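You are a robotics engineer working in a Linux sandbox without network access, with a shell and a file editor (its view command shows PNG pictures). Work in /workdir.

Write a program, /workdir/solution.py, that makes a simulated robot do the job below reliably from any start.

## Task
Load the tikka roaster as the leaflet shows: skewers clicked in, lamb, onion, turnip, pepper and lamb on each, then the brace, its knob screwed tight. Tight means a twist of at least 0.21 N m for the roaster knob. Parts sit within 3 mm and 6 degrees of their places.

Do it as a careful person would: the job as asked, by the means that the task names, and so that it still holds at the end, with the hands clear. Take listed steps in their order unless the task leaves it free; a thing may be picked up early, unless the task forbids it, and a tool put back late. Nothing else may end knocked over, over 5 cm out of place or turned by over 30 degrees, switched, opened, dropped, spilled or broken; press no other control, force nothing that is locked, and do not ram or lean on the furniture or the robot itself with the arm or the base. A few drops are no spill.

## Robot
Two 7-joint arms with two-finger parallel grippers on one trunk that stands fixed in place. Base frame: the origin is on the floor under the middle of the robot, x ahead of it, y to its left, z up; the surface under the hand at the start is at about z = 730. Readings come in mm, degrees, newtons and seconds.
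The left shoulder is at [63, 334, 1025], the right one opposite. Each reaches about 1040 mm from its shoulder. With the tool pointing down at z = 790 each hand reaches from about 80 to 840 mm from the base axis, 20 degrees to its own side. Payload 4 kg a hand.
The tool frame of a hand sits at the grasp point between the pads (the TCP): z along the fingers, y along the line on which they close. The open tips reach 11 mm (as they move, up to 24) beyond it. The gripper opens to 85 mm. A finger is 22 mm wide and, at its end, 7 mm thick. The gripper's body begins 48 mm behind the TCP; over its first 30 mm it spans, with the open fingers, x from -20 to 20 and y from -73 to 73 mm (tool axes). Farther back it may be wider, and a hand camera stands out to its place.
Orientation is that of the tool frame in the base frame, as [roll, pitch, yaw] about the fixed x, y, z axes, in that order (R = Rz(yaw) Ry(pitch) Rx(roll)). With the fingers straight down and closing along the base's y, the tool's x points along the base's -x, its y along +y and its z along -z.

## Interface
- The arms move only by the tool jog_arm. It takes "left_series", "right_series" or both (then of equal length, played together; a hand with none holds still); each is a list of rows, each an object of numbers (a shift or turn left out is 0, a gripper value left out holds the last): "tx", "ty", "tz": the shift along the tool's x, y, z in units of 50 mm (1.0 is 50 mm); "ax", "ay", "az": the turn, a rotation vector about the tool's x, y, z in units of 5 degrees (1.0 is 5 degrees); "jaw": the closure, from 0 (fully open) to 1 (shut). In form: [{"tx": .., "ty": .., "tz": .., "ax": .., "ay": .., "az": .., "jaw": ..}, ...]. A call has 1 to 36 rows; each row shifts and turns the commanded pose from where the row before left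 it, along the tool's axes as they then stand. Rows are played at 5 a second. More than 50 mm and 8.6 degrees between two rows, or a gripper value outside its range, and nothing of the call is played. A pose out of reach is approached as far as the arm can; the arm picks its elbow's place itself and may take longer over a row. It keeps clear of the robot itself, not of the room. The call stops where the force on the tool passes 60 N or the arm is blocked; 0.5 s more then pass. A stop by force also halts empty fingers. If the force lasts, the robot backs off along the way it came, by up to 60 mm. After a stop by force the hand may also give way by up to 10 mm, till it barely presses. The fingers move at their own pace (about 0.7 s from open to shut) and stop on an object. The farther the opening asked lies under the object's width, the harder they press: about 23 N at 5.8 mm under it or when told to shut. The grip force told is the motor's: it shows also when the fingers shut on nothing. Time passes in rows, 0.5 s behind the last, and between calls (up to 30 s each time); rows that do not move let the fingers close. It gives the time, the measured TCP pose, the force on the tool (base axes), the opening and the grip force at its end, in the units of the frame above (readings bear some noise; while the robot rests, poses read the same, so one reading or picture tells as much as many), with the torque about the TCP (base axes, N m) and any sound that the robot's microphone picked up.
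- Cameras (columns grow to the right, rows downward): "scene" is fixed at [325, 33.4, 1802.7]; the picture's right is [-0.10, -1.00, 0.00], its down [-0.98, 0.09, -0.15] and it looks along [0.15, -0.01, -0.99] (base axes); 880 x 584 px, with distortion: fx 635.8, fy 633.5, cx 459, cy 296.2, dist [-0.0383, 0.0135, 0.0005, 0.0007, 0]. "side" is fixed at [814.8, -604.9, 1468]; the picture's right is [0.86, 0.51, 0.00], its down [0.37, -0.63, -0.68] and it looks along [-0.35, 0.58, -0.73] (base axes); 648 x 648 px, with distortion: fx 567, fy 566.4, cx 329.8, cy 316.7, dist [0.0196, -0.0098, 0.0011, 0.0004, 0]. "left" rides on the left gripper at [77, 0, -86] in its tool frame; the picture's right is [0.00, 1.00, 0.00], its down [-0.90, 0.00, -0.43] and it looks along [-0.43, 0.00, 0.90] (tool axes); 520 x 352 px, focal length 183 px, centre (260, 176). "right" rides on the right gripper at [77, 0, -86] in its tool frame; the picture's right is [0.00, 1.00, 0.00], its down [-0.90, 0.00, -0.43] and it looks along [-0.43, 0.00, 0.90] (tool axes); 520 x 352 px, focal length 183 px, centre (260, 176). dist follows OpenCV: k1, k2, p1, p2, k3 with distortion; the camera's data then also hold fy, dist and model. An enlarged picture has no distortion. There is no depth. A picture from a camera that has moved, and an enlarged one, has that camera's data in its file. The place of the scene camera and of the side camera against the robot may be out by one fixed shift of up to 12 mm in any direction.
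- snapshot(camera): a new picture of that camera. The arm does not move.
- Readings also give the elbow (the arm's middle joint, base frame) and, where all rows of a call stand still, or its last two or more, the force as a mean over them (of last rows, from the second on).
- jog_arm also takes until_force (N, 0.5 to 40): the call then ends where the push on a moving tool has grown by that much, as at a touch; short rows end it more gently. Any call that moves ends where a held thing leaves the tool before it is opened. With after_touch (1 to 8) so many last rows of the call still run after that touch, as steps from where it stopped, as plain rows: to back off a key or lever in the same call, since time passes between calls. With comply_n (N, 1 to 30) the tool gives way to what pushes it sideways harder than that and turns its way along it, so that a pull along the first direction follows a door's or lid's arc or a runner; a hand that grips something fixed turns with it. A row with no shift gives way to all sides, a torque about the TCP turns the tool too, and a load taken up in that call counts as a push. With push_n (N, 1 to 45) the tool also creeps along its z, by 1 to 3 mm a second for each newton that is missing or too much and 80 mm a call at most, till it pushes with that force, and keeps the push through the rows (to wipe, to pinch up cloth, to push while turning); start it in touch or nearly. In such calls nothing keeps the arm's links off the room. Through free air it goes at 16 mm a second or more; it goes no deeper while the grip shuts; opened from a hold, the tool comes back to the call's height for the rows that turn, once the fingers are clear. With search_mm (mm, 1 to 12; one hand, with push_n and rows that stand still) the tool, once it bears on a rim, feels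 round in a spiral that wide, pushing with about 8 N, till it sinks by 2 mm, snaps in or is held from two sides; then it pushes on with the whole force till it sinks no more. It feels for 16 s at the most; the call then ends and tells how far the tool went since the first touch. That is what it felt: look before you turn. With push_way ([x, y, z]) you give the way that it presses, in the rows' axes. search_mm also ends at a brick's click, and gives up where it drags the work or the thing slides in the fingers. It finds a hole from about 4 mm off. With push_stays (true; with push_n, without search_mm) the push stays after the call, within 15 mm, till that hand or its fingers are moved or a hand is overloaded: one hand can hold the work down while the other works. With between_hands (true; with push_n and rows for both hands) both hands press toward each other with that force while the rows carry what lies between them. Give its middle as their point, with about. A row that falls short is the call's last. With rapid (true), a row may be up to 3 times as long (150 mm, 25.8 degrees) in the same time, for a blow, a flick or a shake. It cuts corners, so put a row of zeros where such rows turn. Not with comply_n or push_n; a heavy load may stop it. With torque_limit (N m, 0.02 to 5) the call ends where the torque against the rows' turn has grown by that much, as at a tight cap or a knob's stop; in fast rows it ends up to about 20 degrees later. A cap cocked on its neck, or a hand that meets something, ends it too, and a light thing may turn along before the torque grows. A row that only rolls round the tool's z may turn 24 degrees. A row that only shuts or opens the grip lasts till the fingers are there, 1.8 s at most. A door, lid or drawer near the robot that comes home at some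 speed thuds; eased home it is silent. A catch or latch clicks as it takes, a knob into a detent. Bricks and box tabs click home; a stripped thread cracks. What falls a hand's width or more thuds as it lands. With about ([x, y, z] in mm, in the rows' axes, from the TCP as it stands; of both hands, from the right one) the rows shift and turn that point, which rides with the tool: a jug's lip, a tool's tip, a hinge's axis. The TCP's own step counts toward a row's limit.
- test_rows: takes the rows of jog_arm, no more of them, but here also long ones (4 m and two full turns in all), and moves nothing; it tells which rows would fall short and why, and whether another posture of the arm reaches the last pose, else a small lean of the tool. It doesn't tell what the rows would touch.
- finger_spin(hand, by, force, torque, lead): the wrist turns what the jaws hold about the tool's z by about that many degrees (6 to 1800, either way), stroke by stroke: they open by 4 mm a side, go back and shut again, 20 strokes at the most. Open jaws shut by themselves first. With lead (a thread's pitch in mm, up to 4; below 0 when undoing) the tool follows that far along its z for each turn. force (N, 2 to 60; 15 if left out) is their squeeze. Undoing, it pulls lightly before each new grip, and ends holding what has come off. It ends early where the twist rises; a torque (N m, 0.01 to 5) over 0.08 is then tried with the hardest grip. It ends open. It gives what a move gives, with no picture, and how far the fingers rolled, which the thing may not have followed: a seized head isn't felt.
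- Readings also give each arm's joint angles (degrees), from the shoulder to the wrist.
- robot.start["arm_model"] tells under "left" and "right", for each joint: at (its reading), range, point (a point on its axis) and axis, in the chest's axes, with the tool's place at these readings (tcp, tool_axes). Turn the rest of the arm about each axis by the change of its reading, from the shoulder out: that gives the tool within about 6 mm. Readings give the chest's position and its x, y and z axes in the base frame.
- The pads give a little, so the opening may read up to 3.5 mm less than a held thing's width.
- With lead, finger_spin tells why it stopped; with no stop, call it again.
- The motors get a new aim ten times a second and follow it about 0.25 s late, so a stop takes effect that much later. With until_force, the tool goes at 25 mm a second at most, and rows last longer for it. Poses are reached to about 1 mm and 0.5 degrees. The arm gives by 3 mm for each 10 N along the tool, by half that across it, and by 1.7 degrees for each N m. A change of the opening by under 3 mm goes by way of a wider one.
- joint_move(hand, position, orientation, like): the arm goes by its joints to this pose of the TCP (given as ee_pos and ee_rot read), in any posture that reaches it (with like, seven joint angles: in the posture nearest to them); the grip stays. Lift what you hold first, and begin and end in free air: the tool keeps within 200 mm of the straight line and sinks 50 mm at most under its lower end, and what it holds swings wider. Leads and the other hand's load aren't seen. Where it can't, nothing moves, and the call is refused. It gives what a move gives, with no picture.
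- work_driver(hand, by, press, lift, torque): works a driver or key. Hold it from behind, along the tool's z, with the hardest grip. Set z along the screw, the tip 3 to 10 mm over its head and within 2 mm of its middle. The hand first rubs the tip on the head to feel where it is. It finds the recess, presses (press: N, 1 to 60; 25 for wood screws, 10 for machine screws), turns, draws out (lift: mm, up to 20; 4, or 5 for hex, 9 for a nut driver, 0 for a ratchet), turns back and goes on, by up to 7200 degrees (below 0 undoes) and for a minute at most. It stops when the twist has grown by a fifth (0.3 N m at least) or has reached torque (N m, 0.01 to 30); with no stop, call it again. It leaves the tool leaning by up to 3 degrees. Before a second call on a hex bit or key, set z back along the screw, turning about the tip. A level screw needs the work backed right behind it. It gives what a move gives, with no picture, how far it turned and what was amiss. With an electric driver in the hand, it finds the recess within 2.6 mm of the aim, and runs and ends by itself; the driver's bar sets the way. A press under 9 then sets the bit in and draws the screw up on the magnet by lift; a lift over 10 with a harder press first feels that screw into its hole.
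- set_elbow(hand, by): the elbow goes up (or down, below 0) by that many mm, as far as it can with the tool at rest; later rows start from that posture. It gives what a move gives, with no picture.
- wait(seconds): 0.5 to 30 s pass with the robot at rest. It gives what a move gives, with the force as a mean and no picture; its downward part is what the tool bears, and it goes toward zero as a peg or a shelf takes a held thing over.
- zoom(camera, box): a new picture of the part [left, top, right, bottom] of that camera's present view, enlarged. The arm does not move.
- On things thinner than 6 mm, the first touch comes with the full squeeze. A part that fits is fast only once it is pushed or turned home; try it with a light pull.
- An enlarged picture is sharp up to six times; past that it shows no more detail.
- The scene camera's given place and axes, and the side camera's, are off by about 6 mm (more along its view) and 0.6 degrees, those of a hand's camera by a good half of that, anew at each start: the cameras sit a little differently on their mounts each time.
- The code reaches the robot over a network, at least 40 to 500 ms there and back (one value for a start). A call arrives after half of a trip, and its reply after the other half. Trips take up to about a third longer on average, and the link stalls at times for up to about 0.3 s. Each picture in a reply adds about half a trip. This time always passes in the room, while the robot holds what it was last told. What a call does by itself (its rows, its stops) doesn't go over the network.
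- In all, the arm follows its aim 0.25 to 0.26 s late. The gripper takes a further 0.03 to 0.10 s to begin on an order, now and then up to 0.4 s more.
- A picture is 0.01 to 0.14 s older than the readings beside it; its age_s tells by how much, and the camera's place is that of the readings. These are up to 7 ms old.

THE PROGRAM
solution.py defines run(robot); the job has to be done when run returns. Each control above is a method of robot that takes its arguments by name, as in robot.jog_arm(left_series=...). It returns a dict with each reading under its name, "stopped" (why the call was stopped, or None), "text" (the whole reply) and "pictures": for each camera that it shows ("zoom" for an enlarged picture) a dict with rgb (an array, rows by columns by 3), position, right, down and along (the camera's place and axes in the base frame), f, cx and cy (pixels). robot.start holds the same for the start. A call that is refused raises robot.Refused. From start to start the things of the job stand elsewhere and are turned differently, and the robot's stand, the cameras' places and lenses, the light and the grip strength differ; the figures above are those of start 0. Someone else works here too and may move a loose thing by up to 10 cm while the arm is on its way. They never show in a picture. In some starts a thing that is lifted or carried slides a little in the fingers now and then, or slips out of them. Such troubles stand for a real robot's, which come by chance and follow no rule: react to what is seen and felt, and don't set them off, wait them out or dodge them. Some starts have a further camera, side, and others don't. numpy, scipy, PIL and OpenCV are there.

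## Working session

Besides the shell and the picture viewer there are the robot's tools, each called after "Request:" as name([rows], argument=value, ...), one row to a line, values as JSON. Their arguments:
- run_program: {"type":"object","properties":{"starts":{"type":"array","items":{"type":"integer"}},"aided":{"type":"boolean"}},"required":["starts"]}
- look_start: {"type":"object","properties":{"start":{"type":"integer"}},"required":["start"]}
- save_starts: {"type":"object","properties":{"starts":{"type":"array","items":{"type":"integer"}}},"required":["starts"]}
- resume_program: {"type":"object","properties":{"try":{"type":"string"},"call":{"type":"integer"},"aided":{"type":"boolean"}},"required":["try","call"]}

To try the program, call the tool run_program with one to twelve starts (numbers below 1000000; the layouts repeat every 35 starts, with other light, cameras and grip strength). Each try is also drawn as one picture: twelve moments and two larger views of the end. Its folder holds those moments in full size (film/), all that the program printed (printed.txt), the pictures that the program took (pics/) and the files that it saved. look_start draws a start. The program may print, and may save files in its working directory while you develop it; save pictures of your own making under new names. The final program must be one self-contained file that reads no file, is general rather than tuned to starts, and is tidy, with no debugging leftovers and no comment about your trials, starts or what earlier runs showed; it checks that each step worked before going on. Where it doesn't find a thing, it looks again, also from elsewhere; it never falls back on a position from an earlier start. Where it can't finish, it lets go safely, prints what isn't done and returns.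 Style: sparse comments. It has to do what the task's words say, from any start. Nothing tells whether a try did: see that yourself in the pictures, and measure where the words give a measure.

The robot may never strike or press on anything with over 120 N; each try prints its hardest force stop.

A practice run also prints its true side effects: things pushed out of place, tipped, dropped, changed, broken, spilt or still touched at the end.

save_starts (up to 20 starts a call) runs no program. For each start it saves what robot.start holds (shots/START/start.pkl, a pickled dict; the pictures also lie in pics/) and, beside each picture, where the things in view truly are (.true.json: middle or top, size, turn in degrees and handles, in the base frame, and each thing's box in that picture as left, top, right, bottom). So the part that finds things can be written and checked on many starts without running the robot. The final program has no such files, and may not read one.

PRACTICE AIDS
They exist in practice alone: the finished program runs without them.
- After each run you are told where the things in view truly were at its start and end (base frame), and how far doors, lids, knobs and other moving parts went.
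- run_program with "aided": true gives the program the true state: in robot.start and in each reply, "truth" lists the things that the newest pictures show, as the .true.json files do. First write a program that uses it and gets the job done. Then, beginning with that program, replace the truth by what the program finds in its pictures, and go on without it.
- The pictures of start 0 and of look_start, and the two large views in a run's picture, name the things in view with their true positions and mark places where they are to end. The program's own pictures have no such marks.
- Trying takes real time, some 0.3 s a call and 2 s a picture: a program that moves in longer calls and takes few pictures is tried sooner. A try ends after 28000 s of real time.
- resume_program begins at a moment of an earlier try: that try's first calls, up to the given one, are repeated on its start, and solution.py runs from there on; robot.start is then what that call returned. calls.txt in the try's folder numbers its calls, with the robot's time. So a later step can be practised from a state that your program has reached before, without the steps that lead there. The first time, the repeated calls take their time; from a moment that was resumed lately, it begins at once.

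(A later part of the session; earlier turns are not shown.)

```bash
cd /workdir && cat src/h_job.py
```

```text
# The job

TILES = [[0, 0, 312, 211], [208, 0, 520, 211]]
SURVEY_SHIFTS = [(0, 0), (50, -80), (-40, 30), (70, 40)]
TIGHT = 0.3


class Unfinished(Exception):
    """The job can't be carried on."""


class Job:
    def __init__(self, robot):
        readings = dict(robot.start)
        self.arms = [Arm(robot, readings, name) for name in ("right", "left")]
        self.scene = Scene(wall=frame(self.arms[1].kinematics.shoulder + [0, 150, 0]))
        self.roaster = self.scene.roaster
        self.planner = Planner(self.scene, self.arms)
        self.surveys, self.screwed, self.entering, self.lost = 0, 0, None, None
        self.troubles = Setback, robot.Refused, ValueError, IndexError, cv2.error

    # Moving

    def withdraw(self, arm):
        """Brings a hand up to hovering height, by the way it went down."""
        legs = [(pose, step) for pose, step in zip(arm.way_out, (12, 40)) if pose[2, 3] > arm.tool[2, 3] + 3]
        arm.way_out = []
        if legs:
            arm.move(*legs)
        free = raised(arm.tool, extremities(arm.opening, arm.load, arm.load and arm.load.held))
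        if free[2, 3] > arm.tool[2, 3] + 15:
            arm.move((free, 25))

    def go(self, arm, path):
        """Takes a hand to the start of a path by its joints; while that is refused, it moves on into the open."""
        self.withdraw(arm)
        for roundabout in (False, True) * 3:
            *stops, end = self.planner.route(arm, path, roundabout)
            try:
                if arm.load and arm.load.firm and not stops and np.abs(end - arm.joints).max() < 80:
                    arm.glide(end)
                for posture in stops:
                    arm.swing(arm.kinematics.forward(posture)[2], posture)
                if np.abs(end - arm.joints).max() > 24:
                    arm.swing(path[0], end)
                elif norm(arm.tool - path[0]) > 0.5:
                    arm.move((path[0], 45))
                return
            except arm.robot.Refused:
                if roundabout:
                    toward = np.array([490, 150 * arm.side, HOVER + 220]) - arm.tool[:3, 3]
                    arm.jog((shifted(arm.tool, np.clip(toward, -90, 110)), 35))
        arm.move((path[0], 35))

    def park(self, arm):
        if not arm.resting:
            self.go(arm, arm.rest[None])

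    def travel(self, arm, path):
        if self.surveys or arm.name == "left":
            self.park(self.planner.other(arm))
        self.go(arm, path)

    # Looking

    def photograph(self):
        """Wide and enlarged pictures of the whole counter, from other places each time."""
        shift = SURVEY_SHIFTS[self.surveys % len(SURVEY_SHIFTS)]
        wide, tiles = [], []
        for arm, y in zip(self.arms, (-130, 270)):
            shots = []
            for x, tilt in ((370, 0), (570, 25)):
                self.travel(arm, frame([x + shift[0], y + shift[1], TABLE + 280], down(0, tilt))[None])
                if arm.opening < 80:
                    arm.set_opening(OPEN)
                shots += [arm.look(box=box) for box in (None, *TILES)]
            if not self.surveys:
                arm.camera.balance(shots, grid(np.array([380, 100, TABLE]), (110, 330), 8))
            wide += shots[::3]
            tiles += [shot for shot in shots if shot not in wide]
        self.surveys += 1
        return wide, tiles

    def take_stock(self, wide, tiles):
        """Lists the parts afresh; only fallen ones, which are hard to make out from afar, are kept in mind."""
        known = self.scene.parts
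        self.scene.parts = [part for kind in dict.fromkeys(self.roaster.lacking()) for part in distinct(
            self.scene.search(kind, tiles) + [part for part in known if type(part) is FALLEN.get(kind)])]
        points = grid(np.array([430, 60, TABLE]), (130, 300), 4)
        self.scene.bare = points, colour_share("bare", wide, points)

    def get_to_know(self):
        for _ in SURVEY_SHIFTS:
            wide, tiles = self.photograph()
            (wall, wall_seen), (leaflet, leaflet_seen) = find_wall(wide[2:]), find_leaflet(wide)
            if wall_seen > 0.4 and leaflet_seen > 0.4 and self.roaster.find(wide):
                break
        else:
            raise Unfinished("the roaster and its leaflet weren't found")
        self.scene.wall, self.scene.leaflet = wall, leaflet
        for arm in self.arms[::-1]:
            self.calibrate(arm)
        self.scene.wall, self.scene.leaflet = find_wall(wide[2:])[0], find_leaflet(wide)[0]
        self.take_stock(wide, tiles)

    def look_round(self, arm, point, radius):
        """Pictures of a place from four sides."""
        shots = []
        for turn, tilt, aside in ((-60, 5, 90), (0, 45, -70), (0, 22, 0), (60, 5, -90)):
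            turned, more = (a.ravel() for a in np.meshgrid(np.arange(-60, 61, 15), np.arange(-20, 31, 10)))
            R = down(bearing(point - arm.kinematics.shoulder) + turn + turned, tilt + more)
            poses = viewpoint(point, R, tilt + more - 14, HOVER + 15, aside)
            self.travel(arm, self.planner.best_view(arm, poses, (turned / 80) ** 2 + (more / 25) ** 2)[None])
            if arm.opening < 80:
                arm.set_opening(OPEN)
            shots.append(arm.look(point, radius))
        return shots

    def calibrate(self, arm):
        """Finds how the hand's camera sits on its mount, from several views of the empty roaster."""
        for _ in range(4):
            if self.roaster.calibrate(arm.camera, self.look_round(arm, self.roaster.at + 25 * UP, 125)):
                return
            shot = arm.look()
            self.scene.mask(shot, loaded=False)
            if not self.roaster.find([shot]):
                self.roaster.find(self.photograph()[0])
        raise Unfinished(f"the {arm.name} camera couldn't be set by the roaster")

    def see_roaster(self, arm):
        """Brings the roaster's place up to date; returns the picture, or None if it had been moved."""
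        shot = arm.look_past_load(self.roaster.at + 30 * UP, 125)
        if self.roaster.refit(shot, [4, 2.5, 1.5, 1]):
            return None if self.roaster.find_turn([shot], 1, 0.2) else shot
        if isinstance(arm.load, Skewer) and self.roaster.hidden_in(shot):
            return shot
        for _ in range(3):
            if self.scene.find_roaster([arm.look_past_load()]):
                return None
            arm.move((self.planner.best_view(arm, shifted(arm.tool, 70 * ALL_ROUND[..., 0] + 20 * UP)), 40))
        raise Setback("the roaster is out of sight")

    def see_load(self, arm, view):
        """Looks how a hand's load sits in its fingers."""
        part, watcher = arm.load, self.planner.other(arm)
        plan = self.planner.watching(watcher, arm) if view is BESIDE else None
        if view is BLIND or plan and plan.cost > 8:
            return
        shots = [arm.look(part.middle, part.radius)]
        if plan:
            self.go(watcher, plan.path)
            shots.append(watcher.look(part.middle, part.radius + 30))
            shots[-1].hide(apply(arm.tool, box_corners(hand_boxes(arm.opening))))
            self.park(watcher)
        part.follow(arm.tool, shots)
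        arm.play([{}])

    def look_again(self, kind, point):
        """Searches the neighbourhood of a point afresh for parts of a kind."""
        point = np.clip(point, COUNTER - [240, 300, -15], COUNTER + [130, 220, 15])
        shots = self.look_round(self.arms[int(point[1] > self.roaster.at[1])], point, 170)
        self.see_dish(shots)
        found = self.scene.search(kind, shots, point, 230)
        self.scene.parts = found + [part for part in self.scene.parts
                                    if not (isinstance(part, kind) and any(part.beside(new) for new in found))]

    def choose(self, kind):
        """The next part of a kind; an awkward one goes first, while there is a choice of places for it."""
        needed = self.roaster.lacking().count(kind)
        self.scene.parts = [part for part in self.scene.parts if isinstance(part, tuple(self.roaster.lacking()))]
        for again in range(2 * len(SURVEY_SHIFTS)):
            known = sorted((part for part in self.scene.parts if isinstance(part, kind)), key=self.scene.doubt)
            known = [part for part in known[:needed] if self.scene.doubt(part) < (1.5 if again > 1 else 0.8)]
            if len(known) == needed or known and (self.lost is None or again > 1):
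                self.lost = None
                return max(known, key=lambda part: lean(part.pose) / 90 + self.roaster.holds(part.at)
                           - 2 * self.scene.doubt(part))
            if again == 0 and self.lost is not None:
                self.look_again(kind, self.lost)
            elif again % 3 == 2:
                self.look_again(kind, self.roaster.at)
            else:
                wide, tiles = self.photograph()
                self.see_dish(wide)
                self.take_stock(wide, tiles)
        raise Unfinished(f"no {kind.kind} was found")

    def lose(self, part):
        self.scene.parts.remove(part)
        self.lost = part.middle

    def see_dish(self, shots):
        """Checks by its rim that the roaster still stands where it stood."""
        before = self.roaster.pose
        rim = placed(before, self.roaster.outline(UP)[:72])
        shots = [shot for shot in shots if np.isfinite(views_of([shot], rim[:, :3], 1.4)).mean() > 0.5]
        if shots and edge_score(shots, rim, np.eye(4), 3) < 0.35:
            self.scene.find_roaster(shots)

    # Taking

    def examine(self, plan, part):
        """Two close views of a part, the second from above the grip."""
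        arm, hover = plan.arm, plan.path[0]
        ways, far = ALL_ROUND[..., 0], 80 + 8 * part.vagueness
        aside = self.planner.best_view(arm, shifted(hover, far * ways), 2 - 2 * np.abs(ways @ hover[:3, 1]))
        self.travel(arm, np.array([aside, *plan.path]))
        if arm.opening < 60:
            arm.set_opening(70)
        shots = [arm.look(part.middle, max(part.radius, 75))]
        arm.move((hover, 40))
        self.see_dish([arm.look()])
        return shots + [arm.look(part.middle, max(part.radius, 75))]

    def locate(self, part, shots):
        before = part.pose
        if not part.locate(self.scene, shots):
            part.pose = before
            self.lose(part)
            raise Setback(f"the {part.kind} isn't where it was seen")

    def plan_pick(self, part, keen):
        plan = self.planner.picking(part, self.roaster.goal(part), keen)
        if plan.cost > 16 + 2 * len(self.scene.missed(part)):
            raise Setback(f"there is no safe grip on the {part.kind}")
        return plan

    def pick(self, part):
        grip = np.zeros((4, 4))
        try:
            plan = self.plan_pick(part, 0.2)
            grip = plan.path[2]
            shots = self.examine(plan, part)
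            self.locate(part, shots)
            plan = self.plan_pick(part, 0.5)
            for _ in range(2):
                arm, grip = plan.arm, plan.path[2]
                self.travel(arm, plan.path)
                arm.way_out = [plan.path[1], plan.path[0]]
                arm.move((plan.path[1], 35), opening=plan.opening, until_force=5 if plan.cost > 10 else None)
                shots.append(arm.look(part.middle, part.radius))
                self.locate(part, shots)
                plan = self.plan_pick(part, 3)
                if plan.arm is arm and norm(turn_between(arm.tool, plan.path[1])) < 18:
                    self.take(arm, part, plan)
                    return plan
            raise Setback(f"the way the {part.kind} lies is unclear")
        except Setback:
            self.scene.misses.append((type(part)(part.pose), grip))
            raise

    def take(self, arm, part, plan):
        _, near, grip = plan.path
        out = unit((near - grip)[:3, 3])
        if arm.distance_to(near) > 2 or abs(arm.opening - plan.opening) > 3:
            arm.move((near, 10), opening=plan.opening)
        part.handle, part.lay = plan.handle, part.pose[:3, :3]
        part.pose = grip @ plan.held
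        overlap = fingertip(part.width) - apply(plan.held, part.handle[None])[0, 2]
        spare, further = max(part.thin * overlap, 4), 5 * (part.thin and overlap < 12)
        free = arm.jog((shifted(grip, 28 * out), 5), until_force=4) and arm.jog((shifted(grip, 5 * out), 4), until_force=4)
        if not (free and arm.jog((shifted(grip, -further * out), 1.5), until_force=3.5)):
            early = over((arm.tool - grip)[:3, 3] @ out, spare)
            if early > part.vagueness:
                raise Setback(f"a finger met something beside the {part.kind}")
            part.pose = shifted(part.pose, early * out)
            arm.move((shifted(arm.tool, (fingertip(part.width) - fingertip(plan.opening) + 0.4) * out), 2))
        arm.grasp(part)
        if type(part) is Brace and self.scene.puck is None and part.at[2] > TABLE + 15:
            self.grip_deeper(arm, part, plan.opening)
        if type(part) is Skewer and part.origin is None and self.click(arm, arm.tool):
            arm.release(9)
            self.scene.parts.remove(part)
            self.roaster.add(part, inverse(self.roaster.pose) @ part.pose)
            raise Setback("this skewer stood in a socket and only had to be clicked in")
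        self.withdraw(arm)

    def grip_deeper(self, arm, brace, opening):
        """Draws the brace out past the edge of its puck, where the fingers can reach below it."""
        start = arm.tool
        out = 17 * unit((apply(brace.pose, brace.handle[None])[0] - brace.at) * [1, 1, 0])
        drawn = shifted(start, out)
        deep = shifted(drawn, -12 * UP)
        room = self.planner.clearance(deep, opening, self.scene.obstacles(brace))
        self.scene.puck = brace.pose
        if room < 6:
            return
        arm.move((shifted(start, 2.5 * UP), 2.5), (shifted(drawn, 2.5 * UP), 6), (shifted(drawn, 0.5 * UP), 1))
        arm.release(opening - brace.width)
        arm.jog((deep, 1.5), until_force=3.5)
        arm.way_out = [shifted(pose, out) for pose in arm.way_out]
        arm.grasp(brace)

    # Fitting

    def put_down(self, arm):
        part = arm.load
        self.see_load(arm, part.views[-1])
        plan = self.planner.resting(arm, part)
        if plan.cost > 25:
            self.park(arm)
            return self.let_go(arm)
        _, over_it, above, low = plan.path
        self.travel(arm, plan.path[1:])
        arm.way_out = [above, over_it]
        arm.move((above, 30))
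        arm.align(above)
        arm.jog((shifted(low, 8 * UP), 5), (shifted(low, -4 * UP), 1.5), until_force=3.5)
        arm.move((shifted(arm.tool, UP), 2))
        arm.release(12)
        self.withdraw(arm)

    def let_go(self, arm):
        """Lowers the load straight down till something bears it, and leaves it there."""
        part, arm.way_out = arm.load, [arm.tool]
        lowest = apply(arm.tool, extremities(arm.opening, part, part.held))[:, 2].min()
        arm.jog((shifted(arm.tool, (TABLE - 3 - lowest) * UP), 5), until_force=3.5)
        arm.release(12)
        self.lose(part)
        self.withdraw(arm)

    @staticmethod
    def click(arm, seated):
        """Pushes a skewer home; returns whether it snapped in or bears a light pull."""
        arm.heard = ""
        arm.jog((shifted(seated, -10 * UP), 1.2), until_force=12)
        home = arm.tool[2, 3] - seated[2, 3] < 3.5
        return "snap" in arm.heard or home and not arm.jog((shifted(arm.tool, 7 * UP), 0.7), until_force=3)

    def enter(self, arm, part, goal, seated, height):
        """Lowers a part onto its seat; returns whether it got far enough to be let go."""
        def at(height):
            return shifted(seated, height * UP)

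        if isinstance(part, Skewer):
            return arm.jog((at(goal.rise + 5), 4), until_force=5) and self.click(arm, seated)
        if isinstance(part, Piece):
            if arm.jog((at(goal.rise + 3), 5), (at(goal.rise - 16), 2), until_force=4):
                arm.jog((at(height), 5), until_force=6)
            return arm.tool[2, 3] - seated[2, 3] < goal.rise - 11
        arm.jog((at(goal.rise + 3), 4), (at(-10), 1.2), until_force=4 if isinstance(part, Brace) else 12)
        return arm.tool[2, 3] - seated[2, 3] < max(goal.slack, 1.5)

    def bring(self, arm, plan, goal, view, nudge):
        """Carries the load to just above its seat; returns the tool's pose at the seat, or None if the plan is stale."""
        part = arm.load

        def aim():
            seated = self.roaster.pose @ plan.seat @ inverse(part.held)
            seated = shifted(seated, nudge * unit(np.cross(UP, seated[:3, 1])))
            above = shifted(seated, (goal.rise + part.leeway) * UP)
            arm.way_out = [above, raised(above, extremities(arm.opening, part, part.held), level=SAFE + 5)]
            return seated

        self.travel(arm, plan.path)
        planned = part.held
        self.see_load(arm, view)
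        if norm(turn_between(planned, part.held)) > 10 or self.see_roaster(arm) is None:
            return None
        aim()
        if isinstance(part, Skewer):
            arm.move((arm.way_out[1], 35))
            if not arm.jog((arm.way_out[0], 5), until_force=5):
                raise Setback("something stands in the skewer's way")
        else:
            arm.move((arm.way_out[1], 35), (arm.way_out[0], 25))
        if view is OWN and part.firm:
            self.see_load(arm, view)
        shot = arm.look_past_load(self.roaster.at + 30 * UP, 125)
        if not self.roaster.hidden_in(shot) and not self.roaster.refit(shot, [2.5, 1.5, 1]):
            goal.shun(plan.seat)
            return None
        seated = aim()
        arm.align(arm.way_out[0])
        return seated

    def place(self, arm):
        part = arm.load
        goal, misses = self.roaster.goal(part), 0
        for _ in range(len(part.nudges) + 3):
            view = part.views[min(misses, len(part.views) - 1)]
            if view is BLIND:
                part.held = part.gripped
            plan = self.planner.placing(arm, part, part.held, goal)
            if plan.cost > 14 or misses == len(part.nudges):
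                break
            self.entering = arm, part, plan
            try:
                seated = self.bring(arm, plan, goal, view, part.nudges[misses])
            except Setback:
                if not arm.holding:
                    raise
                goal.shun(plan.seat)
                continue
            if seated is None:
                continue
            if self.enter(arm, part, goal, seated, plan.height):
                arm.release(9)
                if not self.confirm():
                    raise Setback(f"the {part.kind} doesn't show in its place")
                return
            print(f"The {part.kind} didn't go in; looking again.")
            self.withdraw(arm)
            misses += 1
        raise Setback(f"the {part.kind} couldn't be fitted from this grip")

    def confirm(self):
        """Looks whether the part last brought to the roaster sits there."""
        arm, part, plan = self.entering
        last_seen = part.pose
        self.withdraw(arm)
        if norm(turn_between(arm.tool, plan.path[0])) > 30:
            self.travel(arm, plan.path[:1])
        for aside in (0, 50, -50):
            arm.move((plan.path[0] @ frame([0, aside, 0]), 40), opening=70)
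            shot = self.see_roaster(arm) or self.see_roaster(arm)
            part.pose = self.roaster.pose @ plan.seat
            seated = shot is not None and part.shows(shot)
            if seated:
                break
        self.entering = None
        if seated:
            self.scene.parts.remove(part)
            self.roaster.add(part, plan.seat)
        else:
            part.pose = last_seen
            self.lose(part)
        return seated

    def tighten(self, knob):
        """Takes the knob on its stud from straight above and spins it down till the twist is reached."""
        held, goal = frame(16.5 * UP, spin(0, 180)), self.roaster.goal(knob)
        plans = {arm: self.planner.placing(arm, knob, held, goal) for arm in self.arms}
        arm = min(plans, key=lambda arm: plans[arm].cost + arm.resting)
        self.travel(arm, plans[arm].path)
        if self.see_roaster(arm) is None:
            raise Setback("the roaster has been moved")
        knob.pose = self.roaster.pose @ plans[arm].seat
        grip = knob.pose @ inverse(held)
        arm.way_out = [shifted(grip, 30 * UP)]
        arm.move((arm.way_out[0], 30), opening=50)
        arm.align(arm.way_out[0])
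        if not arm.jog((grip, 3), until_force=4):
            raise Setback("a finger met something beside the knob")
        self.roaster.knob, self.lost = None, knob.at  # it counts as lost unless the fingers find it
        arm.grasp(knob)
        self.roaster.knob, arm.load = knob, None
        for _ in range(6):
            stopped = arm.call("finger_spin", hand=arm.name, by=1800, force=15, torque=TIGHT, lead=1.25)["stopped"]
            if stopped:
                break
        self.screwed += (grip - arm.tool)[2, 3]
        arm.set_opening(50)
        if "torque" not in (stopped or "") or self.screwed < 2:
            raise Setback("the knob didn't come tight")
        self.withdraw(arm)
        self.roaster.tight = True

    def recover(self):
        """Leaves both hands empty and lifted."""
        for arm in self.arms:
            if arm.load and arm.holding:
                self.entering = None
                self.withdraw(arm)
                self.put_down(arm)
            elif arm.load:
                if not self.entering or isinstance(arm.load, Skewer):
                    self.entering = None
                    self.lose(arm.load)
                arm.release(12)
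            self.withdraw(arm)
        if self.entering:
            self.confirm()

    def advance(self):
        if self.roaster.knob:
            return self.tighten(self.roaster.knob)
        plan = self.pick(self.choose(self.roaster.lacking()[0]))
        if plan.relay:
            self.put_down(plan.arm)
        else:
            self.place(plan.arm)

    def carry_out(self):
        self.get_to_know()
        setbacks = 0
        while self.roaster.lacking():
            left = len(self.roaster.lacking())
            try:
                self.recover()
                if setbacks % 4 == 3:
                    self.see_dish(self.photograph()[0])
                self.advance()
            except self.troubles as trouble:
                print(f"Trying again: {trouble}.")
            setbacks = 0 if len(self.roaster.lacking()) < left else setbacks + 1
            if setbacks > 15:
                raise Unfinished(f"the next {self.roaster.lacking()[0].kind} couldn't be fitted")

    def stand_back(self):
        """Lets go of whatever is held and takes both hands out of the way."""
        def attempt(step, *arguments):
            try:
                step(*arguments)
            except self.troubles as trouble:
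                print(f"While standing back: {trouble}.")

        for _ in range(2):
            attempt(self.recover)
        for arm in self.arms:
            if arm.load:
                attempt(self.let_go, arm)
            attempt(self.park, arm)


def run(robot):
    job = Job(robot)
    try:
        job.carry_out()
    except Exception as reason:
        print(f"Stopped: {reason}.")
    job.stand_back()
    lacking = [kind.kind for kind in job.roaster.lacking()]
    print("Not done: " + ", ".join(lacking) if lacking else "The roaster is loaded and its knob is tight.")
```

```bash
cd /workdir && cat src/e_scene.py src/f_arm.py
```

```text
# What is known of the roaster and the counter

class Roaster:
    """The dish with its post; stacks holds None for an empty socket, else the pieces on that skewer."""

    def __init__(self):
        self.pose, self.stacks, self.knob = None, [None] * 3, None
        self.braced = self.tight = False

    @property
    def at(self):
        return self.pose[:3, 3]

    def holds(self, point):
        return norm((point - self.at)[:2]) < 88

    def roofs(self, point):
        """Whether a point lies down in the dish, among loaded skewers."""
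        return self.holds(point) and any(self.stacks) and point[2] < TABLE + COLLAR

    def top(self, slot):
        return COLLAR + sum(piece.height for piece in self.stacks[slot])

    def lacking(self):
        """The kinds of the parts still to be fitted, in their order."""
        kinds = [Skewer] * self.stacks.count(None)
        kinds += [kind for layer, kind in enumerate(LAYERS) for stack in self.stacks if len(stack or []) <= layer]
        return kinds + [Brace] * (not self.braced) + [Knob] * (not self.tight)

    def add(self, part, seat):
        slot = norm(SOCKETS - seat[:3, 3], axis=1).argmin()
        if isinstance(part, Skewer):
            self.stacks[slot] = []
        elif isinstance(part, Piece):
            self.stacks[slot].append(part)
        elif isinstance(part, Brace):
            self.braced = True
        else:
            self.knob = part

    def fittings(self, eye):
        """The outline of what shows how the roaster is turned."""
        if self.braced:
            return silhouette(placed(self.brace_seats()[0], Brace.plan), 4, eye)
        lines = []
        for slot, socket in enumerate(SOCKETS):
            if self.stacks[slot] is None:
                lines += [circle(socket + BOSS * UP, 4.4, 12, 1), circle(socket + BOSS * UP, 8.85, 16, -1)]
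            else:
                lines.append(Skewer.rod(socket + (self.top(slot) + 8) * UP, socket + (COLLAR + ROD) * UP, eye))
            if self.stacks[slot] == []:
                lines.append(circle(socket + (COLLAR - 1) * UP, 10, 20))
        return np.vstack(lines)

    def outline(self, eye):
        lines = [circle(RIM * UP, 96, 72, 1), circle(RIM * UP, 92, 48, 1), circle(STUD * UP, 3, 16),
                 flanks((SHOULDER + 5) * UP, (STUD - 3) * UP, [4], 4, eye), self.fittings(eye)]
        if not self.braced:
            lines += [circle(SHOULDER * UP, 7, 20), flanks(100 * UP, (SHOULDER - 4) * UP, [7.3], 12, eye)]
        return np.vstack(lines)

    def hulls(self):
        """What stands up from the dish, as convex bodies."""
        posts = [(np.zeros(3), 8, 12, STUD)]
        for slot, stack in enumerate(self.stacks):
            if stack is not None:
                posts += [(SOCKETS[slot], 3, COLLAR, COLLAR + ROD), (SOCKETS[slot], 11, DISH, COLLAR)]
            if stack:
                posts.append((SOCKETS[slot], 22, COLLAR, self.top(slot)))
        hulls = [np.vstack([circle(at + z * UP, radius, 8)[:, :3] for z in heights]) for at, radius, *heights in posts]
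        if self.braced:
            hulls += list(apply(self.brace_seats()[0], Brace.hulls))
        return [apply(self.pose, hull) for hull in hulls]

    def body(self):
        parts = [balls(circle(z * UP, 93, 100)[:, :3], 3) for z in (8, RIM - 3)]
        parts += [column(12 * UP, (SHOULDER - 5) * UP, 7.3), column(SHOULDER * UP, (STUD - 4) * UP, 4),
                  balls(SOCKETS + 10 * UP, 10)]
        for slot, socket in enumerate(SOCKETS):
            if self.stacks[slot] is not None:
                parts.append(placed_balls(frame(socket + COLLAR * UP), Skewer.body))
            if self.stacks[slot]:
                parts += [column(edge + (COLLAR + 8) * UP, edge + (self.top(slot) - 8) * UP, 8, 8)
                          for edge in circle(socket, 12, 8)[:, :3]]
        if self.braced:
            parts.append(placed_balls(self.brace_seats()[0], Brace.body))
        return placed_balls(self.pose, np.vstack(parts))

    def fit(self, shots, reaches, rim_only=False):
        def moved(x):
            return self.pose @ frame([x[0], x[1], 0], spin(2, x[2]))

        def model(x, shot):
            return placed(moved(x), self.outline(seen_from(moved(x), shot))[:72 if rim_only else None])

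        x, quality = fit_outline(shots, model, np.zeros(3), [6, 6, 3], reaches)
        self.pose = moved(x)
        return quality

    def refit(self, shot, reaches):
        """Corrects the pose by a picture; returns False, and leaves it, unless that shows the roaster close to it."""
        before = self.pose
        if self.fit([shot], reaches) > 0.35 and norm((self.pose - before)[:3, 3]) < 5:
            return True
        self.pose = before
        return False

    def hidden_in(self, shot):
        return np.isfinite(shot.colours(placed(self.pose, self.outline(UP))[:, :3])).mean() < 0.4

    def find(self, shots):
        """Looks for the black dish anywhere on the counter."""
        points = grid(COUNTER + RIM * UP, COUNTER_REACH, 4)
        black = colour_share("black", shots, points)
        found = peaks(mean_over(black, disc(23, 18)) - mean_over(black, disc(29, 26)), points, 0.45, 150)
        if found:
            self.pose = frame(found[0][0] - RIM * UP, np.eye(3) if self.pose is None else self.pose[:3, :3])
            self.fit(shots, [10, 6, 3], rim_only=True)
        return bool(found)

    def find_turn(self, shots, slack, margin=0.0):
        """Turns the roaster to where its fittings show, if they show there better by a margin; returns whether."""
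        poses = self.pose @ frame(R=spin(2, np.arange(-60, 60, 0.5).reshape(8, 30)))
        scores = np.mean([[edge_score([shot], self.fittings(seen_from(some[15], shot)), some, slack) for some in poses]
                          for shot in shots], 0).ravel()
        better = scores.max() > scores[len(scores) // 2] + margin
        if better:
            self.pose = poses.reshape(-1, 4, 4)[scores.argmax()]
        return better

    def calibrate(self, camera, shots):
        """Fits the roaster's pose and the camera's mount together; returns whether they fit well."""
        def model(x, shot, count=None):
            camera.mount = nudged(MOUNT, x[4:])
            self.pose = pose @ frame(x[:3], spin(2, x[3]))
            return placed(self.pose, self.outline(seen_from(self.pose, shot))[:count])

        pose = self.pose
        x = fit_outline(shots, lambda x, shot: model(x, shot, 72), np.zeros(10), [10, 10, 1, 0.1, 4, 4, 4, 0.4, 0.4, 0.4],
                        [12, 6, 3])[0]
        model(x, shots[0])
        self.find_turn(shots, 2)
        pose, x[:4] = self.pose, 0
        pose[2, 3] = TABLE
        x, quality = fit_outline(shots, model, x, [5, 5, 0.3, 3, 5, 5, 5, 1, 1, 1], [6, 4, 3, 2, 1, 0.8])
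        model(x, shots[0])
        self.pose[2, 3] = TABLE
        camera.calibrated = quality > 0.5
        if not camera.calibrated:
            camera.mount = MOUNT
        return camera.calibrated

    @staticmethod
    def brace_seats():
        return frame((SHOULDER + 4) * UP, THIRDS @ spin(2, 180))

    def goal(self, part):
        """Where this part may go next."""
        if isinstance(part, Brace):
            return Goal(self, self.brace_seats(), STUD - SHOULDER, 5)
        if isinstance(part, Knob):
            return Goal(self, frame((STUD + 4) * UP, ALL_ROUND), 6, 0)
        layers = [-1 if stack is None else len(stack) for stack in self.stacks]
        slots = np.flatnonzero(np.array(layers) == min(layers))
        if isinstance(part, Skewer):
            height, rise, slack = COLLAR, 13, 0
        else:
            height, rise = self.top(slots[0]) + part.height / 2, COLLAR + ROD - self.top(slots[0])
            slack = rise - 24
        seats = frame(SOCKETS[slots, None] + height * UP, ALL_ROUND).reshape(-1, 4, 4)
        return Goal(self, seats, rise, slack)


class Goal:
    """Seats in a base's frame. A part enters rise above its seat and may be let go slack above it."""

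    def __init__(self, base, seats, rise, slack):
        self.base, self.seats, self.rise, self.slack = base, seats, rise, slack
        self.costs = np.zeros(len(seats))

    def shun(self, seat):
        self.costs += 2 * (norm(self.seats - seat, axis=(1, 2)) < 0.8)


class Scene:
    def __init__(self, wall):
        self.roaster, self.wall = Roaster(), wall
        self.parts, self.misses = [], []
        self.leaflet = self.stand = self.puck = self.bare = None

    def furniture(self):
        """The leaflet's wedge: its face and its two sides."""
        if self.leaflet is None:
            return np.zeros((0, 4))
        edges = np.linspace(LEAFLET[:2], LEAFLET[:1:-1], 26)
        face = balls(np.linspace(edges[:, 0], edges[:, 1], 36), 5)
        sides = [column(top * [1, 1, 0], top, 5, 14) for top in edges[::2].reshape(-1, 3)]
        return placed_balls(self.leaflet, np.vstack([face, *sides]) * [1, 0.985, 1, 1] + [3, 0, -2, 0])

    def obstacles(self, skip=None):
        found = [self.furniture(), self.roaster.body()]
        found += [placed_balls(part.pose, part.body) for part in self.parts if part is not skip]
        if self.stand is not None:
            found.append(placed_balls(self.stand, balls(grid(-8 * UP, (18, 72), 9), 8)))
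        pucks = [part.pose for part in self.parts if isinstance(part, Brace) and part is not skip]
        found += [placed_balls(pose, PUCK) for pose in (pucks if self.puck is None else [self.puck])]
        return np.vstack(found)

    def wall_gap(self, points):
        return (self.wall[:3, 3] - points) @ self.wall[:3, 1]

    def mask(self, shot, loaded=True):
        """Blanks out the leaflet's drawings and, if asked, what is loaded on the roaster."""
        shot.hide([apply(self.leaflet, LEAFLET), *(self.roaster.hulls() if loaded else [])])

    def find_roaster(self, shots):
        """Looks for the roaster afresh; returns whether it was found."""
        roaster, before = self.roaster, self.roaster.pose
        for shot in shots:
            self.mask(shot, loaded=False)
        if roaster.find(shots):
            roaster.find_turn(shots, 2)
            if roaster.fit(shots, [4, 2.5, 1.5]) > 0.35:
                return True
        roaster.pose = before
        return False

    def missed(self, part):
        """The grips that went wrong on such a part in this place."""
        return [grip for other, grip in self.misses if type(other) is type(part) and other.beside(part)]

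    def doubt(self, part):
        return part.doubt + 0.25 * len(self.missed(part))

    def search(self, kind, shots, centre=COUNTER, reach=COUNTER_REACH):
        centre = np.r_[centre[:2], TABLE]
        for shot in shots:
            self.mask(shot, loaded=kind is not Brace)
        found = kind.search(self, shots, centre, reach)
        sure = [part for part in found if not self.missed(part)]
        if kind in FALLEN and len(sure) < self.roaster.lacking().count(kind):
            for shot, part in product(shots, sure):
                shot.hide(apply(part.pose, part.hulls))
            fallen = FALLEN[kind].search(self, shots, centre, reach)
            found = fallen + [part for part in found if not any(part.beside(other) for other in fallen)]
        return [part for part in found if self.wall_gap(part.middle) > 8]

    def resting_places(self, part):
        """Where a part can be put down: its stand, or bare places within easy reach; upright, on its side or as it lay."""
        if part.origin is not None:
            return [Goal(Part(part.origin), frame(R=part.turns), 30, 0)]
        (points, bare), obstacles = self.bare, self.obstacles(part)
        nearest = cKDTree(obstacles[:, :2]).query(points[..., :2])[0]
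        score = np.minimum(nearest, 110) - 0.15 * norm(points[..., :2] - [450, 30], axis=-1)
        score -= 400 * (1 - spread_over(bare, disc(10)))
        ways = [(np.eye(3), 100 * isinstance(part, Skewer)), (part.lay, 4)]
        if isinstance(part, (Piece, Knob)):
            ways += [(spin(0, 90) @ turn, 2) for turn in part.turns if turn[2, 2] > 0]
        seats = frame(R=np.concatenate([ALL_ROUND @ turn for turn, _ in ways])) @ frame(-part.focus)
        seats = shifted(seats, -np.outer(apply(seats, part.hulls.reshape(-1, 3))[..., 2].min(-1), UP))
        goals = []
        for spot, value in peaks(score, points, score.max() - 45, 110)[:3]:
            goals.append(Goal(Part(frame(spot)), seats, 20, 0))
            goals[-1].costs += np.repeat([cost for _, cost in ways], len(ALL_ROUND)) + (score.max() - value) / 30
            goals[-1].costs += crowding(gaps(shifted(seats, spot), part.box[None], obstacles) - 10)
        return goals


# One arm with its hand and camera

AXES = ("tx", "ty", "tz", "ax", "ay", "az")
OPEN = 85.2


def turn_between(a, b):
    return Rotation.from_matrix(a[:3, :3].T @ b[:3, :3]).as_rotvec(degrees=True)


class Arm:
    def __init__(self, robot, readings, name):
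        self.robot, self.readings, self.name = robot, readings, name
        self.side = 1 if name == "left" else -1
        self.kinematics = Kinematics(self.side, readings["chest position"])
        self.camera = Camera()
        self.rest = frame([350, 320 if name == "left" else -380, TABLE + 280], down(0, 0))
        self.load, self.way_out, self.heard = None, [], ""

    def call(self, control, **arguments):
        reply = getattr(self.robot, control)(**arguments)
        self.readings.update(reply)
        self.heard += " ".join(line for line in reply["text"].splitlines() if line.startswith("heard"))
        return reply

    def reading(self, name):
        return np.array(self.readings[f"{self.name}_{name}"], float)

    @property
    def tool(self):
        return frame(self.reading("ee_pos"), Rotation.from_euler("xyz", self.reading("ee_rot"), degrees=True).as_matrix())

    @property
    def joints(self):
        return self.reading("joint angles")

    @property
    def opening(self):
        return float(self.reading("grip_width"))

    @property
    def squeeze(self):
        return float(self.reading("finger_force"))

    @property
    def holding(self):
        return self.squeeze > 1.8 and self.opening > 2

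    @property
    def resting(self):
        return norm(self.tool - self.rest) < 15

    @property
    def stance(self):
        """Points of hand and forearm while the other arm moves: at rest, unless this one holds something."""
        if not self.load:
            return apply(self.rest, np.array([[0, 0, 0], [0, 0, -150], [0, 0, -310], [-150, 0, -370]]))
        elbow, wrist, tool = self.kinematics.forward(self.joints)
        return np.vstack([np.linspace(tool[:3, 3], wrist, 3), (wrist + elbow) / 2])

    def play(self, rows, **options):
        """Plays rows; returns whether they ran to their end."""
        for first in range(0, len(rows), 36):
            stopped = self.call("jog_arm", **{self.name + "_series": rows[first:first + 36]}, **options)["stopped"]
            self.check_load()
            if stopped:
                return False
        return True

    def check_load(self):
        if self.load:
            self.load.pose = self.tool @ self.load.held
            if not self.holding:
                raise Setback(f"the {self.load.kind} left the fingers")

    def jog(self, *legs, opening=None, until_force=None):
        """Moves in straight lines; each leg is a pose and the millimetres to a row. What could roll off goes slowly."""
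        rows, at, most = [], self.tool, 20 if self.load and self.load.firm else 45
        for target, step in legs:
            shift, turn = (target[:3, 3] - at[:3, 3]) @ at[:3, :3], turn_between(at, target)
            count = int(max(norm(shift) / min(step, most), norm(turn) / 7)) + 1
            for i in range(count):
                along = shift @ rotation(turn * i / count)
                rows.append(dict(zip(AXES, (np.r_[along / 50, turn / 5] / count).tolist())))
            at = target
        if opening is not None:
            rows[0]["jaw"] = 1 - opening / OPEN
        return self.play(rows + [{}], **({"until_force": until_force} if until_force else {}))

    def distance_to(self, target):
        return norm((self.tool - target)[:3, 3])

    def move(self, *legs, **options):
        target = legs[-1][0]
        arrived = self.jog(*legs, **options)
        if arrived and self.distance_to(target) > 6:
            arrived = self.jog((target, 12))
        if not arrived or self.distance_to(target) > 12:
            raise Setback(f"the {self.name} hand didn't get where it was sent")

    def align(self, target):
        for _ in range(3):
            if self.distance_to(target) > 0.6 or norm(turn_between(self.tool, target)) > 0.6:
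                self.move((target, 8))

    def swing(self, target, posture):
        angles = Rotation.from_matrix(target[:3, :3]).as_euler("xyz", degrees=True)
        reply = self.call("joint_move", hand=self.name, position=target[:3, 3].tolist(),
                          orientation=angles.tolist(), like=posture.tolist())
        self.check_load()
        if reply["stopped"] or self.distance_to(target) > 12:
            raise Setback(f"the {self.name} arm was stopped on its way")
        self.play([{}])

    def glide(self, posture):
        """Follows the way that the joints would take to a posture close by, at a jog's pace."""
        way = np.linspace(self.joints, posture, int(np.abs(posture - self.joints).max() / 10) + 2)[1:]
        self.jog(*[(tool, 45) for tool in self.kinematics.forward(way)[2]])

    def set_opening(self, *widths):
        self.play([{"jaw": 1 - float(np.clip(width / OPEN, 0, 1))} for width in widths] + [{}])

    def grasp(self, part):
        """Shuts on a part; food is squeezed only as hard as it bears."""
        held, before = inverse(self.tool) @ part.pose, self.opening
        span = part.span(held)
        least = min(span, part.width)
        if part.firm:
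            self.set_opening(0)
        else:
            asked = span - part.pinch
            self.set_opening(span + 3, asked)
            for _ in range(4):
                if 8 < self.squeeze < 21 or asked < least - 7:
                    break
                asked += -3.1 if self.squeeze < 2.5 else (self.squeeze - 14) / 5.5
                self.set_opening(asked)
        if self.squeeze < 5 or not least - 4 < self.opening < span + 5:
            self.set_opening(before)
            raise Setback(f"the fingers missed the {part.kind}")
        held[1, 3] -= apply(held, part.handle[None])[0, 1]
        self.load, part.gripped, part.held = part, held, held

    def release(self, margin):
        opening, self.load = max(self.opening, self.load.width, 11) + margin, None
        self.set_opening(opening)

    def look(self, point=None, radius=None, box=None):
        """A picture of the hand's camera: all of it, a box, or what lies within a radius of a point."""
        if point is not None:
            q = apply(inverse(self.tool @ self.camera.mount), point[None])[0]
            half = np.clip(radius * FOCAL * norm(q) / q[2] ** 2, 29.5, PICTURE[1] / 2) * PICTURE / PICTURE[1]
            middle = np.clip(q[:2] / q[2] * FOCAL + PICTURE / 2, half, PICTURE - half)
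            box = np.r_[middle - half, middle + half].round().astype(int).tolist()
        if box is None:
            picture = self.call("snapshot", camera=self.name)["pictures"][self.name]
        else:
            picture = self.call("zoom", camera=self.name, box=box)["pictures"]["zoom"]
        return Shot(picture, self.camera, self.tool, self.opening)

    def look_past_load(self, *where):
        shot = self.look(*where)
        if self.load:
            shot.hide(apply(self.load.pose, self.load.hulls))
        return shot
```

```bash
cd /workdir && cat src/x_dev.py; cat build.sh; cat dev/ov.sh; ls runs | tail -20; cat runs/029_start1002/printed.txt | head -60
```

```text
import pickle, time, traceback, copy, sys, warnings
np.set_printoptions(suppress=True,precision=1,linewidth=200)
warnings.simplefilter('ignore')
LIMIT=1700; EV=[]; SH=[]; LOGF=open('log.txt','w'); ST={'t':0,'n':0,'truth':None,'pics':0}
def L(*a): print('%6.1f %4d'%(ST['t'],ST['n']),*a,file=LOGF,flush=True)
_print=print
def print(*a,**k):
    if 'file' not in k: L('>>>',*a)
    _print(*a,**k)
def wrap(cls,name):
    def deco(f):
        orig=getattr(cls,name); setattr(cls,name,lambda *a,**k:f(orig,*a,**k))
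    return deco
def ptxt(T): return '%s h%.0f t%.0f'%(T[:3,3],bearing(T[:3,0]),np.degrees(np.arctan2(T[2,0],-T[2,2])))
def tru(part):
    T=[t for t in ST['truth'] or [] if part.kind in t['name']]
    if not T: return ''
    t=min(T,key=lambda t:norm(t['centre']-part.at)); return 'err %s tilt %s'%(part.at-t['centre'],t['tilt'])
CALLS=[]; CMD={}
def stk(s): return [None if x is None else [p.kind for p in x] for x in s.stacks]
@wrap(Arm,'call')
def _(f,s,c,**k):
    if ST['t']>LIMIT: raise TimeoutError
    try: r=f(s,c,**k)
    except s.robot.Refused as e: L('REFUSED',c,e,{a:np.round(b) for a,b in k.items() if a in('position','like')},s.joints); raise
    ST['t']=r.get('t',ST['t']); ST['n']+=1; ST['truth']=r.get('truth') if r.get('pictures') else ST['truth']
    if c=='joint_move': CMD[s.name]=frame(k['position'],Rotation.from_euler('xyz',k['orientation'],degrees=True).as_matrix())
    if c=='jog_arm':
        for row in k[s.name+'_series']:
            v=np.array([row.get(a,0) for a in AXES]); CMD[s.name]=CMD.get(s.name,s.tool)@frame(v[:3]*50,rotation(v[3:]*5))
    if r.get('stopped') or c=='finger_spin': CMD[s.name]=s.tool
    CALLS.append((ST['n'],s.name,c,dict(k,cmd=CMD.get(s.name),tool=s.tool,text=r['text'] if r.get('stopped') or c=='finger_spin' else None),{a:b for a,b in r.items() if a.startswith(s.name) or a in('t','stopped')}))
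    h=[l for l in r['text'].splitlines() if l.startswith('heard') or 'reach' in l or 'fingers rolled' in l]
    if h or r.get('stopped'): L('  ',c,*h,'|',str(r.get('stopped')).replace('the force on the tool changed by as much as was asked','touch').split('; the commanded')[0],s.tool[:3,3],'F',s.reading('force'))
    return r
@wrap(Arm,'look')
def _(f,s,*a,**k):
    o=f(s,*a,**k); o.i=len(SH); SH.append(dict(n=ST['n'],hand=s.name,tool=o.tool,opening=s.opening,mount=s.camera.mount,cal=s.camera.calibrated,cam=s.camera,f=o.f,c=o.centre,truth=ST['truth'],hid=[])); return o
@wrap(Shot,'hide')
def _(f,s,b):
    if hasattr(s,'i'): SH[s.i]['hid']+=list(b)
    return f(s,b)
@wrap(Arm,'swing')
def _(f,s,T,q):
    t=ST['t']; q0=s.joints; f(s,T,q); L('  swing',s.name[0],ptxt(T),'dq %.0f off %.0f dt %.1f'%(abs(q-q0).max(),abs(q-s.joints).max(),ST['t']-t))
@wrap(Arm,'grasp')
def _(f,s,p):
    try: f(s,p)
    finally: L('  grasp',p.kind,'w %.1f F %.1f'%(s.opening,s.squeeze),'force',s.reading('force'))
_fo=fit_outline; Q=[]
def fit_outline(*a):
    x,q=_fo(*a); Q.append(round(float(q),2)); return x,q
def ev(name,obj,before,shots,res,**k): EV.append(dict(name=name,kind=type(obj).__name__,before=before,after=obj.pose,shots=[s.i for s in shots],res=res,**k))
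for K in (Skewer,Brace,Knob,Piece,FallenSkewer,FallenBrace):
    @wrap(K,'locate')
    def _(f,s,sc,shots):
        if not shots: return f(s,sc,shots)
        b=s.pose; Q.clear(); r=f(s,sc,shots); Q.append(round(float(s.doubt),2)); ev('locate',s,b,shots,r,roaster=sc.roaster.pose,stacks=stk(sc.roaster),leaflet=sc.leaflet); L('  locate',s.kind,r,s.at,'d',s.at-b[:3,3],'lean %.0f'%lean(s.pose),Q,tru(s),'pic',shots[-1].i); return r
for K in (Part,Skewer):
    @wrap(K,'follow')
    def _(f,s,tool,shots):
        b=tool@s.gripped; h=s.held; Q.clear(); r=f(s,tool,shots); ev('follow',s,b,shots,r,handle=s.handle,gripped=s.gripped,tool=tool); L('  follow',s.kind,len(shots),'SLID'*int(s.held is not s.gripped),'d',(s.at-b[:3,3])@tool[:3,:3],'turn',turn_between(b,s.pose),Q,tru(s),'pic',shots[-1].i); return r
@wrap(Planner,'watching')
def _(f,s,arm,holder):
    p=f(s,arm,holder); L('  watching %.1f'%p.cost,arm.name[0],ptxt(p.path[0]),'holder',ptxt(holder.tool)); return p
@wrap(Piece,'measure')
def _(f,s,shots):
    r=f(s,shots); Q.append('m%.2f l%.0f'%(r,lean(s.pose))); return r
@wrap(Roaster,'fit')
def _(f,s,shots,*a,**k):
    b=s.pose; r=f(s,shots,*a,**k); ev('roaster',s,b,shots,r,stacks=stk(s),braced=s.braced)
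    L('  roaster q %.2f'%r,s.at[:2],'d',(s.at-b[:3,3])[:2],'%.1f'%turn_between(b,s.pose)[2],'pic',shots[-1].i); return r
@wrap(Roaster,'calibrate')
def _(f,s,cam,shots):
    Q.clear(); r=f(s,cam,shots); e=inverse(MOUNT)@cam.mount; ev('cal',s,s.pose,shots,r); L('calibrate',r,Q,s.at,'%.1f'%bearing(s.pose[:3,0]),e[:3,3],turn_between(MOUNT,cam.mount)); return r
@wrap(Job,'confirm')
def _(f,s):
    part=s.entering[1]; Q.clear(); r=f(s); L('  confirm',part.kind,r,Q[-2:],'pic',len(SH)-1); EV.append(dict(name='confirm',kind=type(part).__name__,after=part.pose,shots=[len(SH)-1],res=r)); return r
@wrap(Planner,'picking')
def _(f,s,part,goal,*a):
    t=time.time(); p=f(s,part,goal,*a); L('  picking',part.kind,'cost %.2f'%p.cost,*((p.arm.name[0],ptxt(p.path[2]),'open %.0f'%p.opening,'held',p.held[:3,3],'skew %.0f'%((bearing(p.held[1,:3])+45)%90-45),'RELAY'*int(p.relay)) if p.cost<1e9 else ()),'%.1fs'%(time.time()-t))
    if p.cost>4: EV.append(dict(name='hard',scene=copy.deepcopy(s.scene),part=s.scene.parts.index(part),readings={a:b for a,b in s.arms[0].readings.items() if a not in('pictures','truth')}))
    return p
@wrap(Planner,'route')
def _(f,s,arm,path,*a):
    t=time.time(); r=f(s,arm,path,*a); q=arm.joints; c=[]
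    for p in r: c.append(round(float(s.route_cost(arm,q,p[None])[0]),1)); q=p
    if len(r)>1 or max(c)>1.5: L('  route',c,'end %.1f'%s.posture_cost(arm,q),arm.joints.round(),q.round(),'%.1fs'%(time.time()-t))
    return r
@wrap(Job,'enter')
def _(f,s,arm,part,goal,seated,h):
    e0=(arm.tool-seated)[:2,3]; r=f(s,arm,part,goal,seated,h); L('  enter',part.kind,r,arm.name[0],ptxt(seated),'want %.0f got %.1f'%(h,arm.tool[2,3]-seated[2,3]),'side',e0,(arm.tool-seated)[:2,3],'F',arm.reading('force'),'sq %.0f'%arm.squeeze); return r
@wrap(Job,'choose')
def _(f,s,kind):
    p=f(s,kind); L('CHOOSE',type(p).__name__,p.at,'doubt %.2f lean %.0f'%(s.scene.doubt(p),lean(p.pose)),'left',len(s.roaster.lacking())); return p
@wrap(Job,'take')
def _(f,s,arm,part,plan):
    ST['grip']=plan.path[2]; return f(s,arm,part,plan)
@wrap(Arm,'grasp')
def _(f,s,p): L('  at grip off',(s.tool-ST['grip'])[:3,3]); return f(s,p)
@wrap(Arm,'glide')
def _(f,s,P):
    q=s.joints; f(s,P); L('  glide',1,'dq %.0f off %.0f miss %.1f'%(abs(P-q).max(),abs(P-s.joints).max(),s.distance_to(s.kinematics.forward(P)[2])),ptxt(s.tool))
@wrap(Job,'take_stock')
def _(f,s,*a):
    f(s,*a); L('stock',*['%s%s%.1f'%(p.kind[:3],p.at[:2].round().astype(int),p.doubt) for p in s.scene.parts])
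@wrap(Job,'put_down')
def _(f,s,arm): L('PUTDOWN',arm.load.kind); return f(s,arm)
@wrap(Job,'let_go')
def _(f,s,arm): L('LETGO',arm.load.kind); return f(s,arm)
@wrap(Job,'tighten')
def _(f,s,k):
    try: return f(s,k)
    finally: L('  tighten',s.roaster.tight,'%.1f'%s.screwed)
@wrap(Scene,'find_roaster')
def _(f,s,shots):
    r=f(s,shots); L('FINDROASTER',r,s.roaster.at[:2],'%.0f'%bearing(s.roaster.pose[:3,0]),'pic',shots[0].i); return r
@wrap(Roaster,'find_turn')
def _(f,s,shots,slack,*m):
    b=s.pose; r=f(s,shots,slack,*m)
    if m and r: L('TURNED %.0f'%turn_between(b,s.pose)[2],'pic',shots[0].i)
    return r
@wrap(Job,'photograph')
def _(f,s): L('SURVEY'); return f(s)
@wrap(Job,'look_again')
def _(f,s,kind,point):
    L('LOOK',kind.kind,point); t=time.time(); n=len(SH); f(s,kind,point); F=[p for p in s.scene.parts if isinstance(p,kind)]
    EV.append(dict(name='again',kind=kind.__name__,point=point,shots=list(range(n,len(SH))),found=[(type(p).__name__,p.pose,p.doubt) for p in F],roaster=s.roaster.pose,stacks=stk(s.roaster),leaflet=s.scene.leaflet,wall=s.scene.wall))
    L('  found',*['%s%s%.1f'%(type(p).__name__,p.middle.round().astype(int),s.scene.doubt(p)) for p in F],'pic',n,'%.0fs'%(time.time()-t))
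DROPS={}; RNG=np.random.default_rng()
@wrap(Job,'bring')
def _(f,s,arm,plan,goal,*a):
    k=arm.load.kind
    if DROPS.get(k,0)>0:
        DROPS[k]-=1; u=RNG.random()
        if u<0.2: pass
        elif u<0.45: s.travel(arm,plan.path); arm.move((shifted(arm.tool,np.r_[RNG.uniform(-120,30),RNG.uniform(-150,150),0]),40))
        else:
            s.travel(arm,plan.path); v=RNG.uniform(0,1.6); p=plan.path
            arm.move(*([(p[0]+v*(p[1]-p[0]),35)] if v<1 else [(p[1],35),(p[1]+(v-1)*(p[2]-p[1]),25)]))
            if v>1: arm.way_out=[p[2],p[1]]
        L('FORCED DROP',k,arm.load.at); arm.set_opening(arm.opening+12); arm.play([{}]*4)
    return f(s,arm,plan,goal,*a)
@wrap(Job,'carry_out')
def _(f,s):
    try: f(s)
    except Unfinished: raise
    except Exception: L('CRASH',traceback.format_exc()); _print(traceback.format_exc()[-600:]); raise
ONLY=[]
@wrap(Job,'advance')
def _(f,s):
    if ONLY and s.roaster.lacking()[0] not in ONLY: raise Unfinished('ONLY done')
    return f(s)
_init=Job.__init__
def _i(s,robot): _init(s,robot); s.troubles=s.troubles[:2]; ST['food']=[t['centre'] for t in robot.start.get('truth',[]) if 'piece' in t['name']]
@wrap(Scene,'obstacles')
def _(f,s,*a): return f(s,*a) if LAYERS or not ST['food'] else np.vstack([f(s,*a),balls(np.array(ST['food'],float),18)])
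Job.__init__=_i
_run=run
def run(robot):
    t=time.time()
    try: _run(robot)
    except Exception: L('CRASH',traceback.format_exc()); _print(traceback.format_exc()[-600:])
    L('END real %.0f'%(time.time()-t))
    for x in SH: x['white']=x.pop('cam').white
    for e in EV:
        if 'scene' in e:
            sc=e['scene']; d=dict(vars(sc)); d['parts']=[(type(p).__name__,dict(vars(p),earlier=[])) for p in sc.parts]; d['misses']=[]; d['roaster']=dict(vars(sc.roaster),stacks=stk(sc.roaster)); e['scene']=d
    pickle.dump((SH,EV,CALLS),open('dev.pkl','wb'))
    _print('\n'*3000)
#!/bin/bash
# build.sh [dev [extra python]]
cd /workdir; cat src/[a-w]_*.py > solution.py
if [ "$1" = dev ]; then cat src/x_dev.py >> solution.py; echo "$2" >> solution.py; fi
python -m py_compile solution.py && wc -l solution.py
#!/bin/bash
for d in $(ls -d /workdir/runs/$1_start* | sort -t t -k3 -n); do echo "== ${d##*start}: $(grep -E '>>>|CRASH|PUTDOWN|FORCED|LETGO|blocked' $d/log.txt | cut -c13-62 | tr '\n' '|' | sed 's/Trying again: //g; s/>>> //g; s/the //g; s/FORCED DROP/DROP/g; s/ left fingers\./ lost/g; s/; looking again\.//g; s/ where it was seen\./ there/g; s/  */ /g' | cut -c1-${2:-600})"; done
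028_start56
028_start59
028_start61
028_start63
028_start65
029_start1000
029_start1001
029_start1002
029_start1003
029_start1004
029_start1005
029_start1006
029_start1007
029_start1008
029_start1009
029_start1010
029_start1011
030_start1002
030_start1009
030_start1011
Trying again: the skewer left the fingers.
Trying again: the skewer left the fingers.
Trying again: this skewer stood in a socket and only had to be clicked in.
Trying again: the skewer isn't where it was seen.
Trying again: the skewer isn't where it was seen.
Trying again: the skewer isn't where it was seen.
Trying again: there is no safe grip on the skewer.
Trying again: the fingers missed the skewer.
Trying again: the fingers missed the skewer.
Trying again: the skewer isn't where it was seen.
Trying again: the skewer isn't where it was seen.
Trying again: there is no safe grip on the skewer.
Trying again: the fingers missed the skewer.
Stopped: the next skewer couldn't be fitted.
Not done: skewer, lamb, lamb, lamb, onion, onion, onion, turnip, turnip, turnip, pepper, pepper, pepper, lamb, lamb, lamb, brace, knob
```

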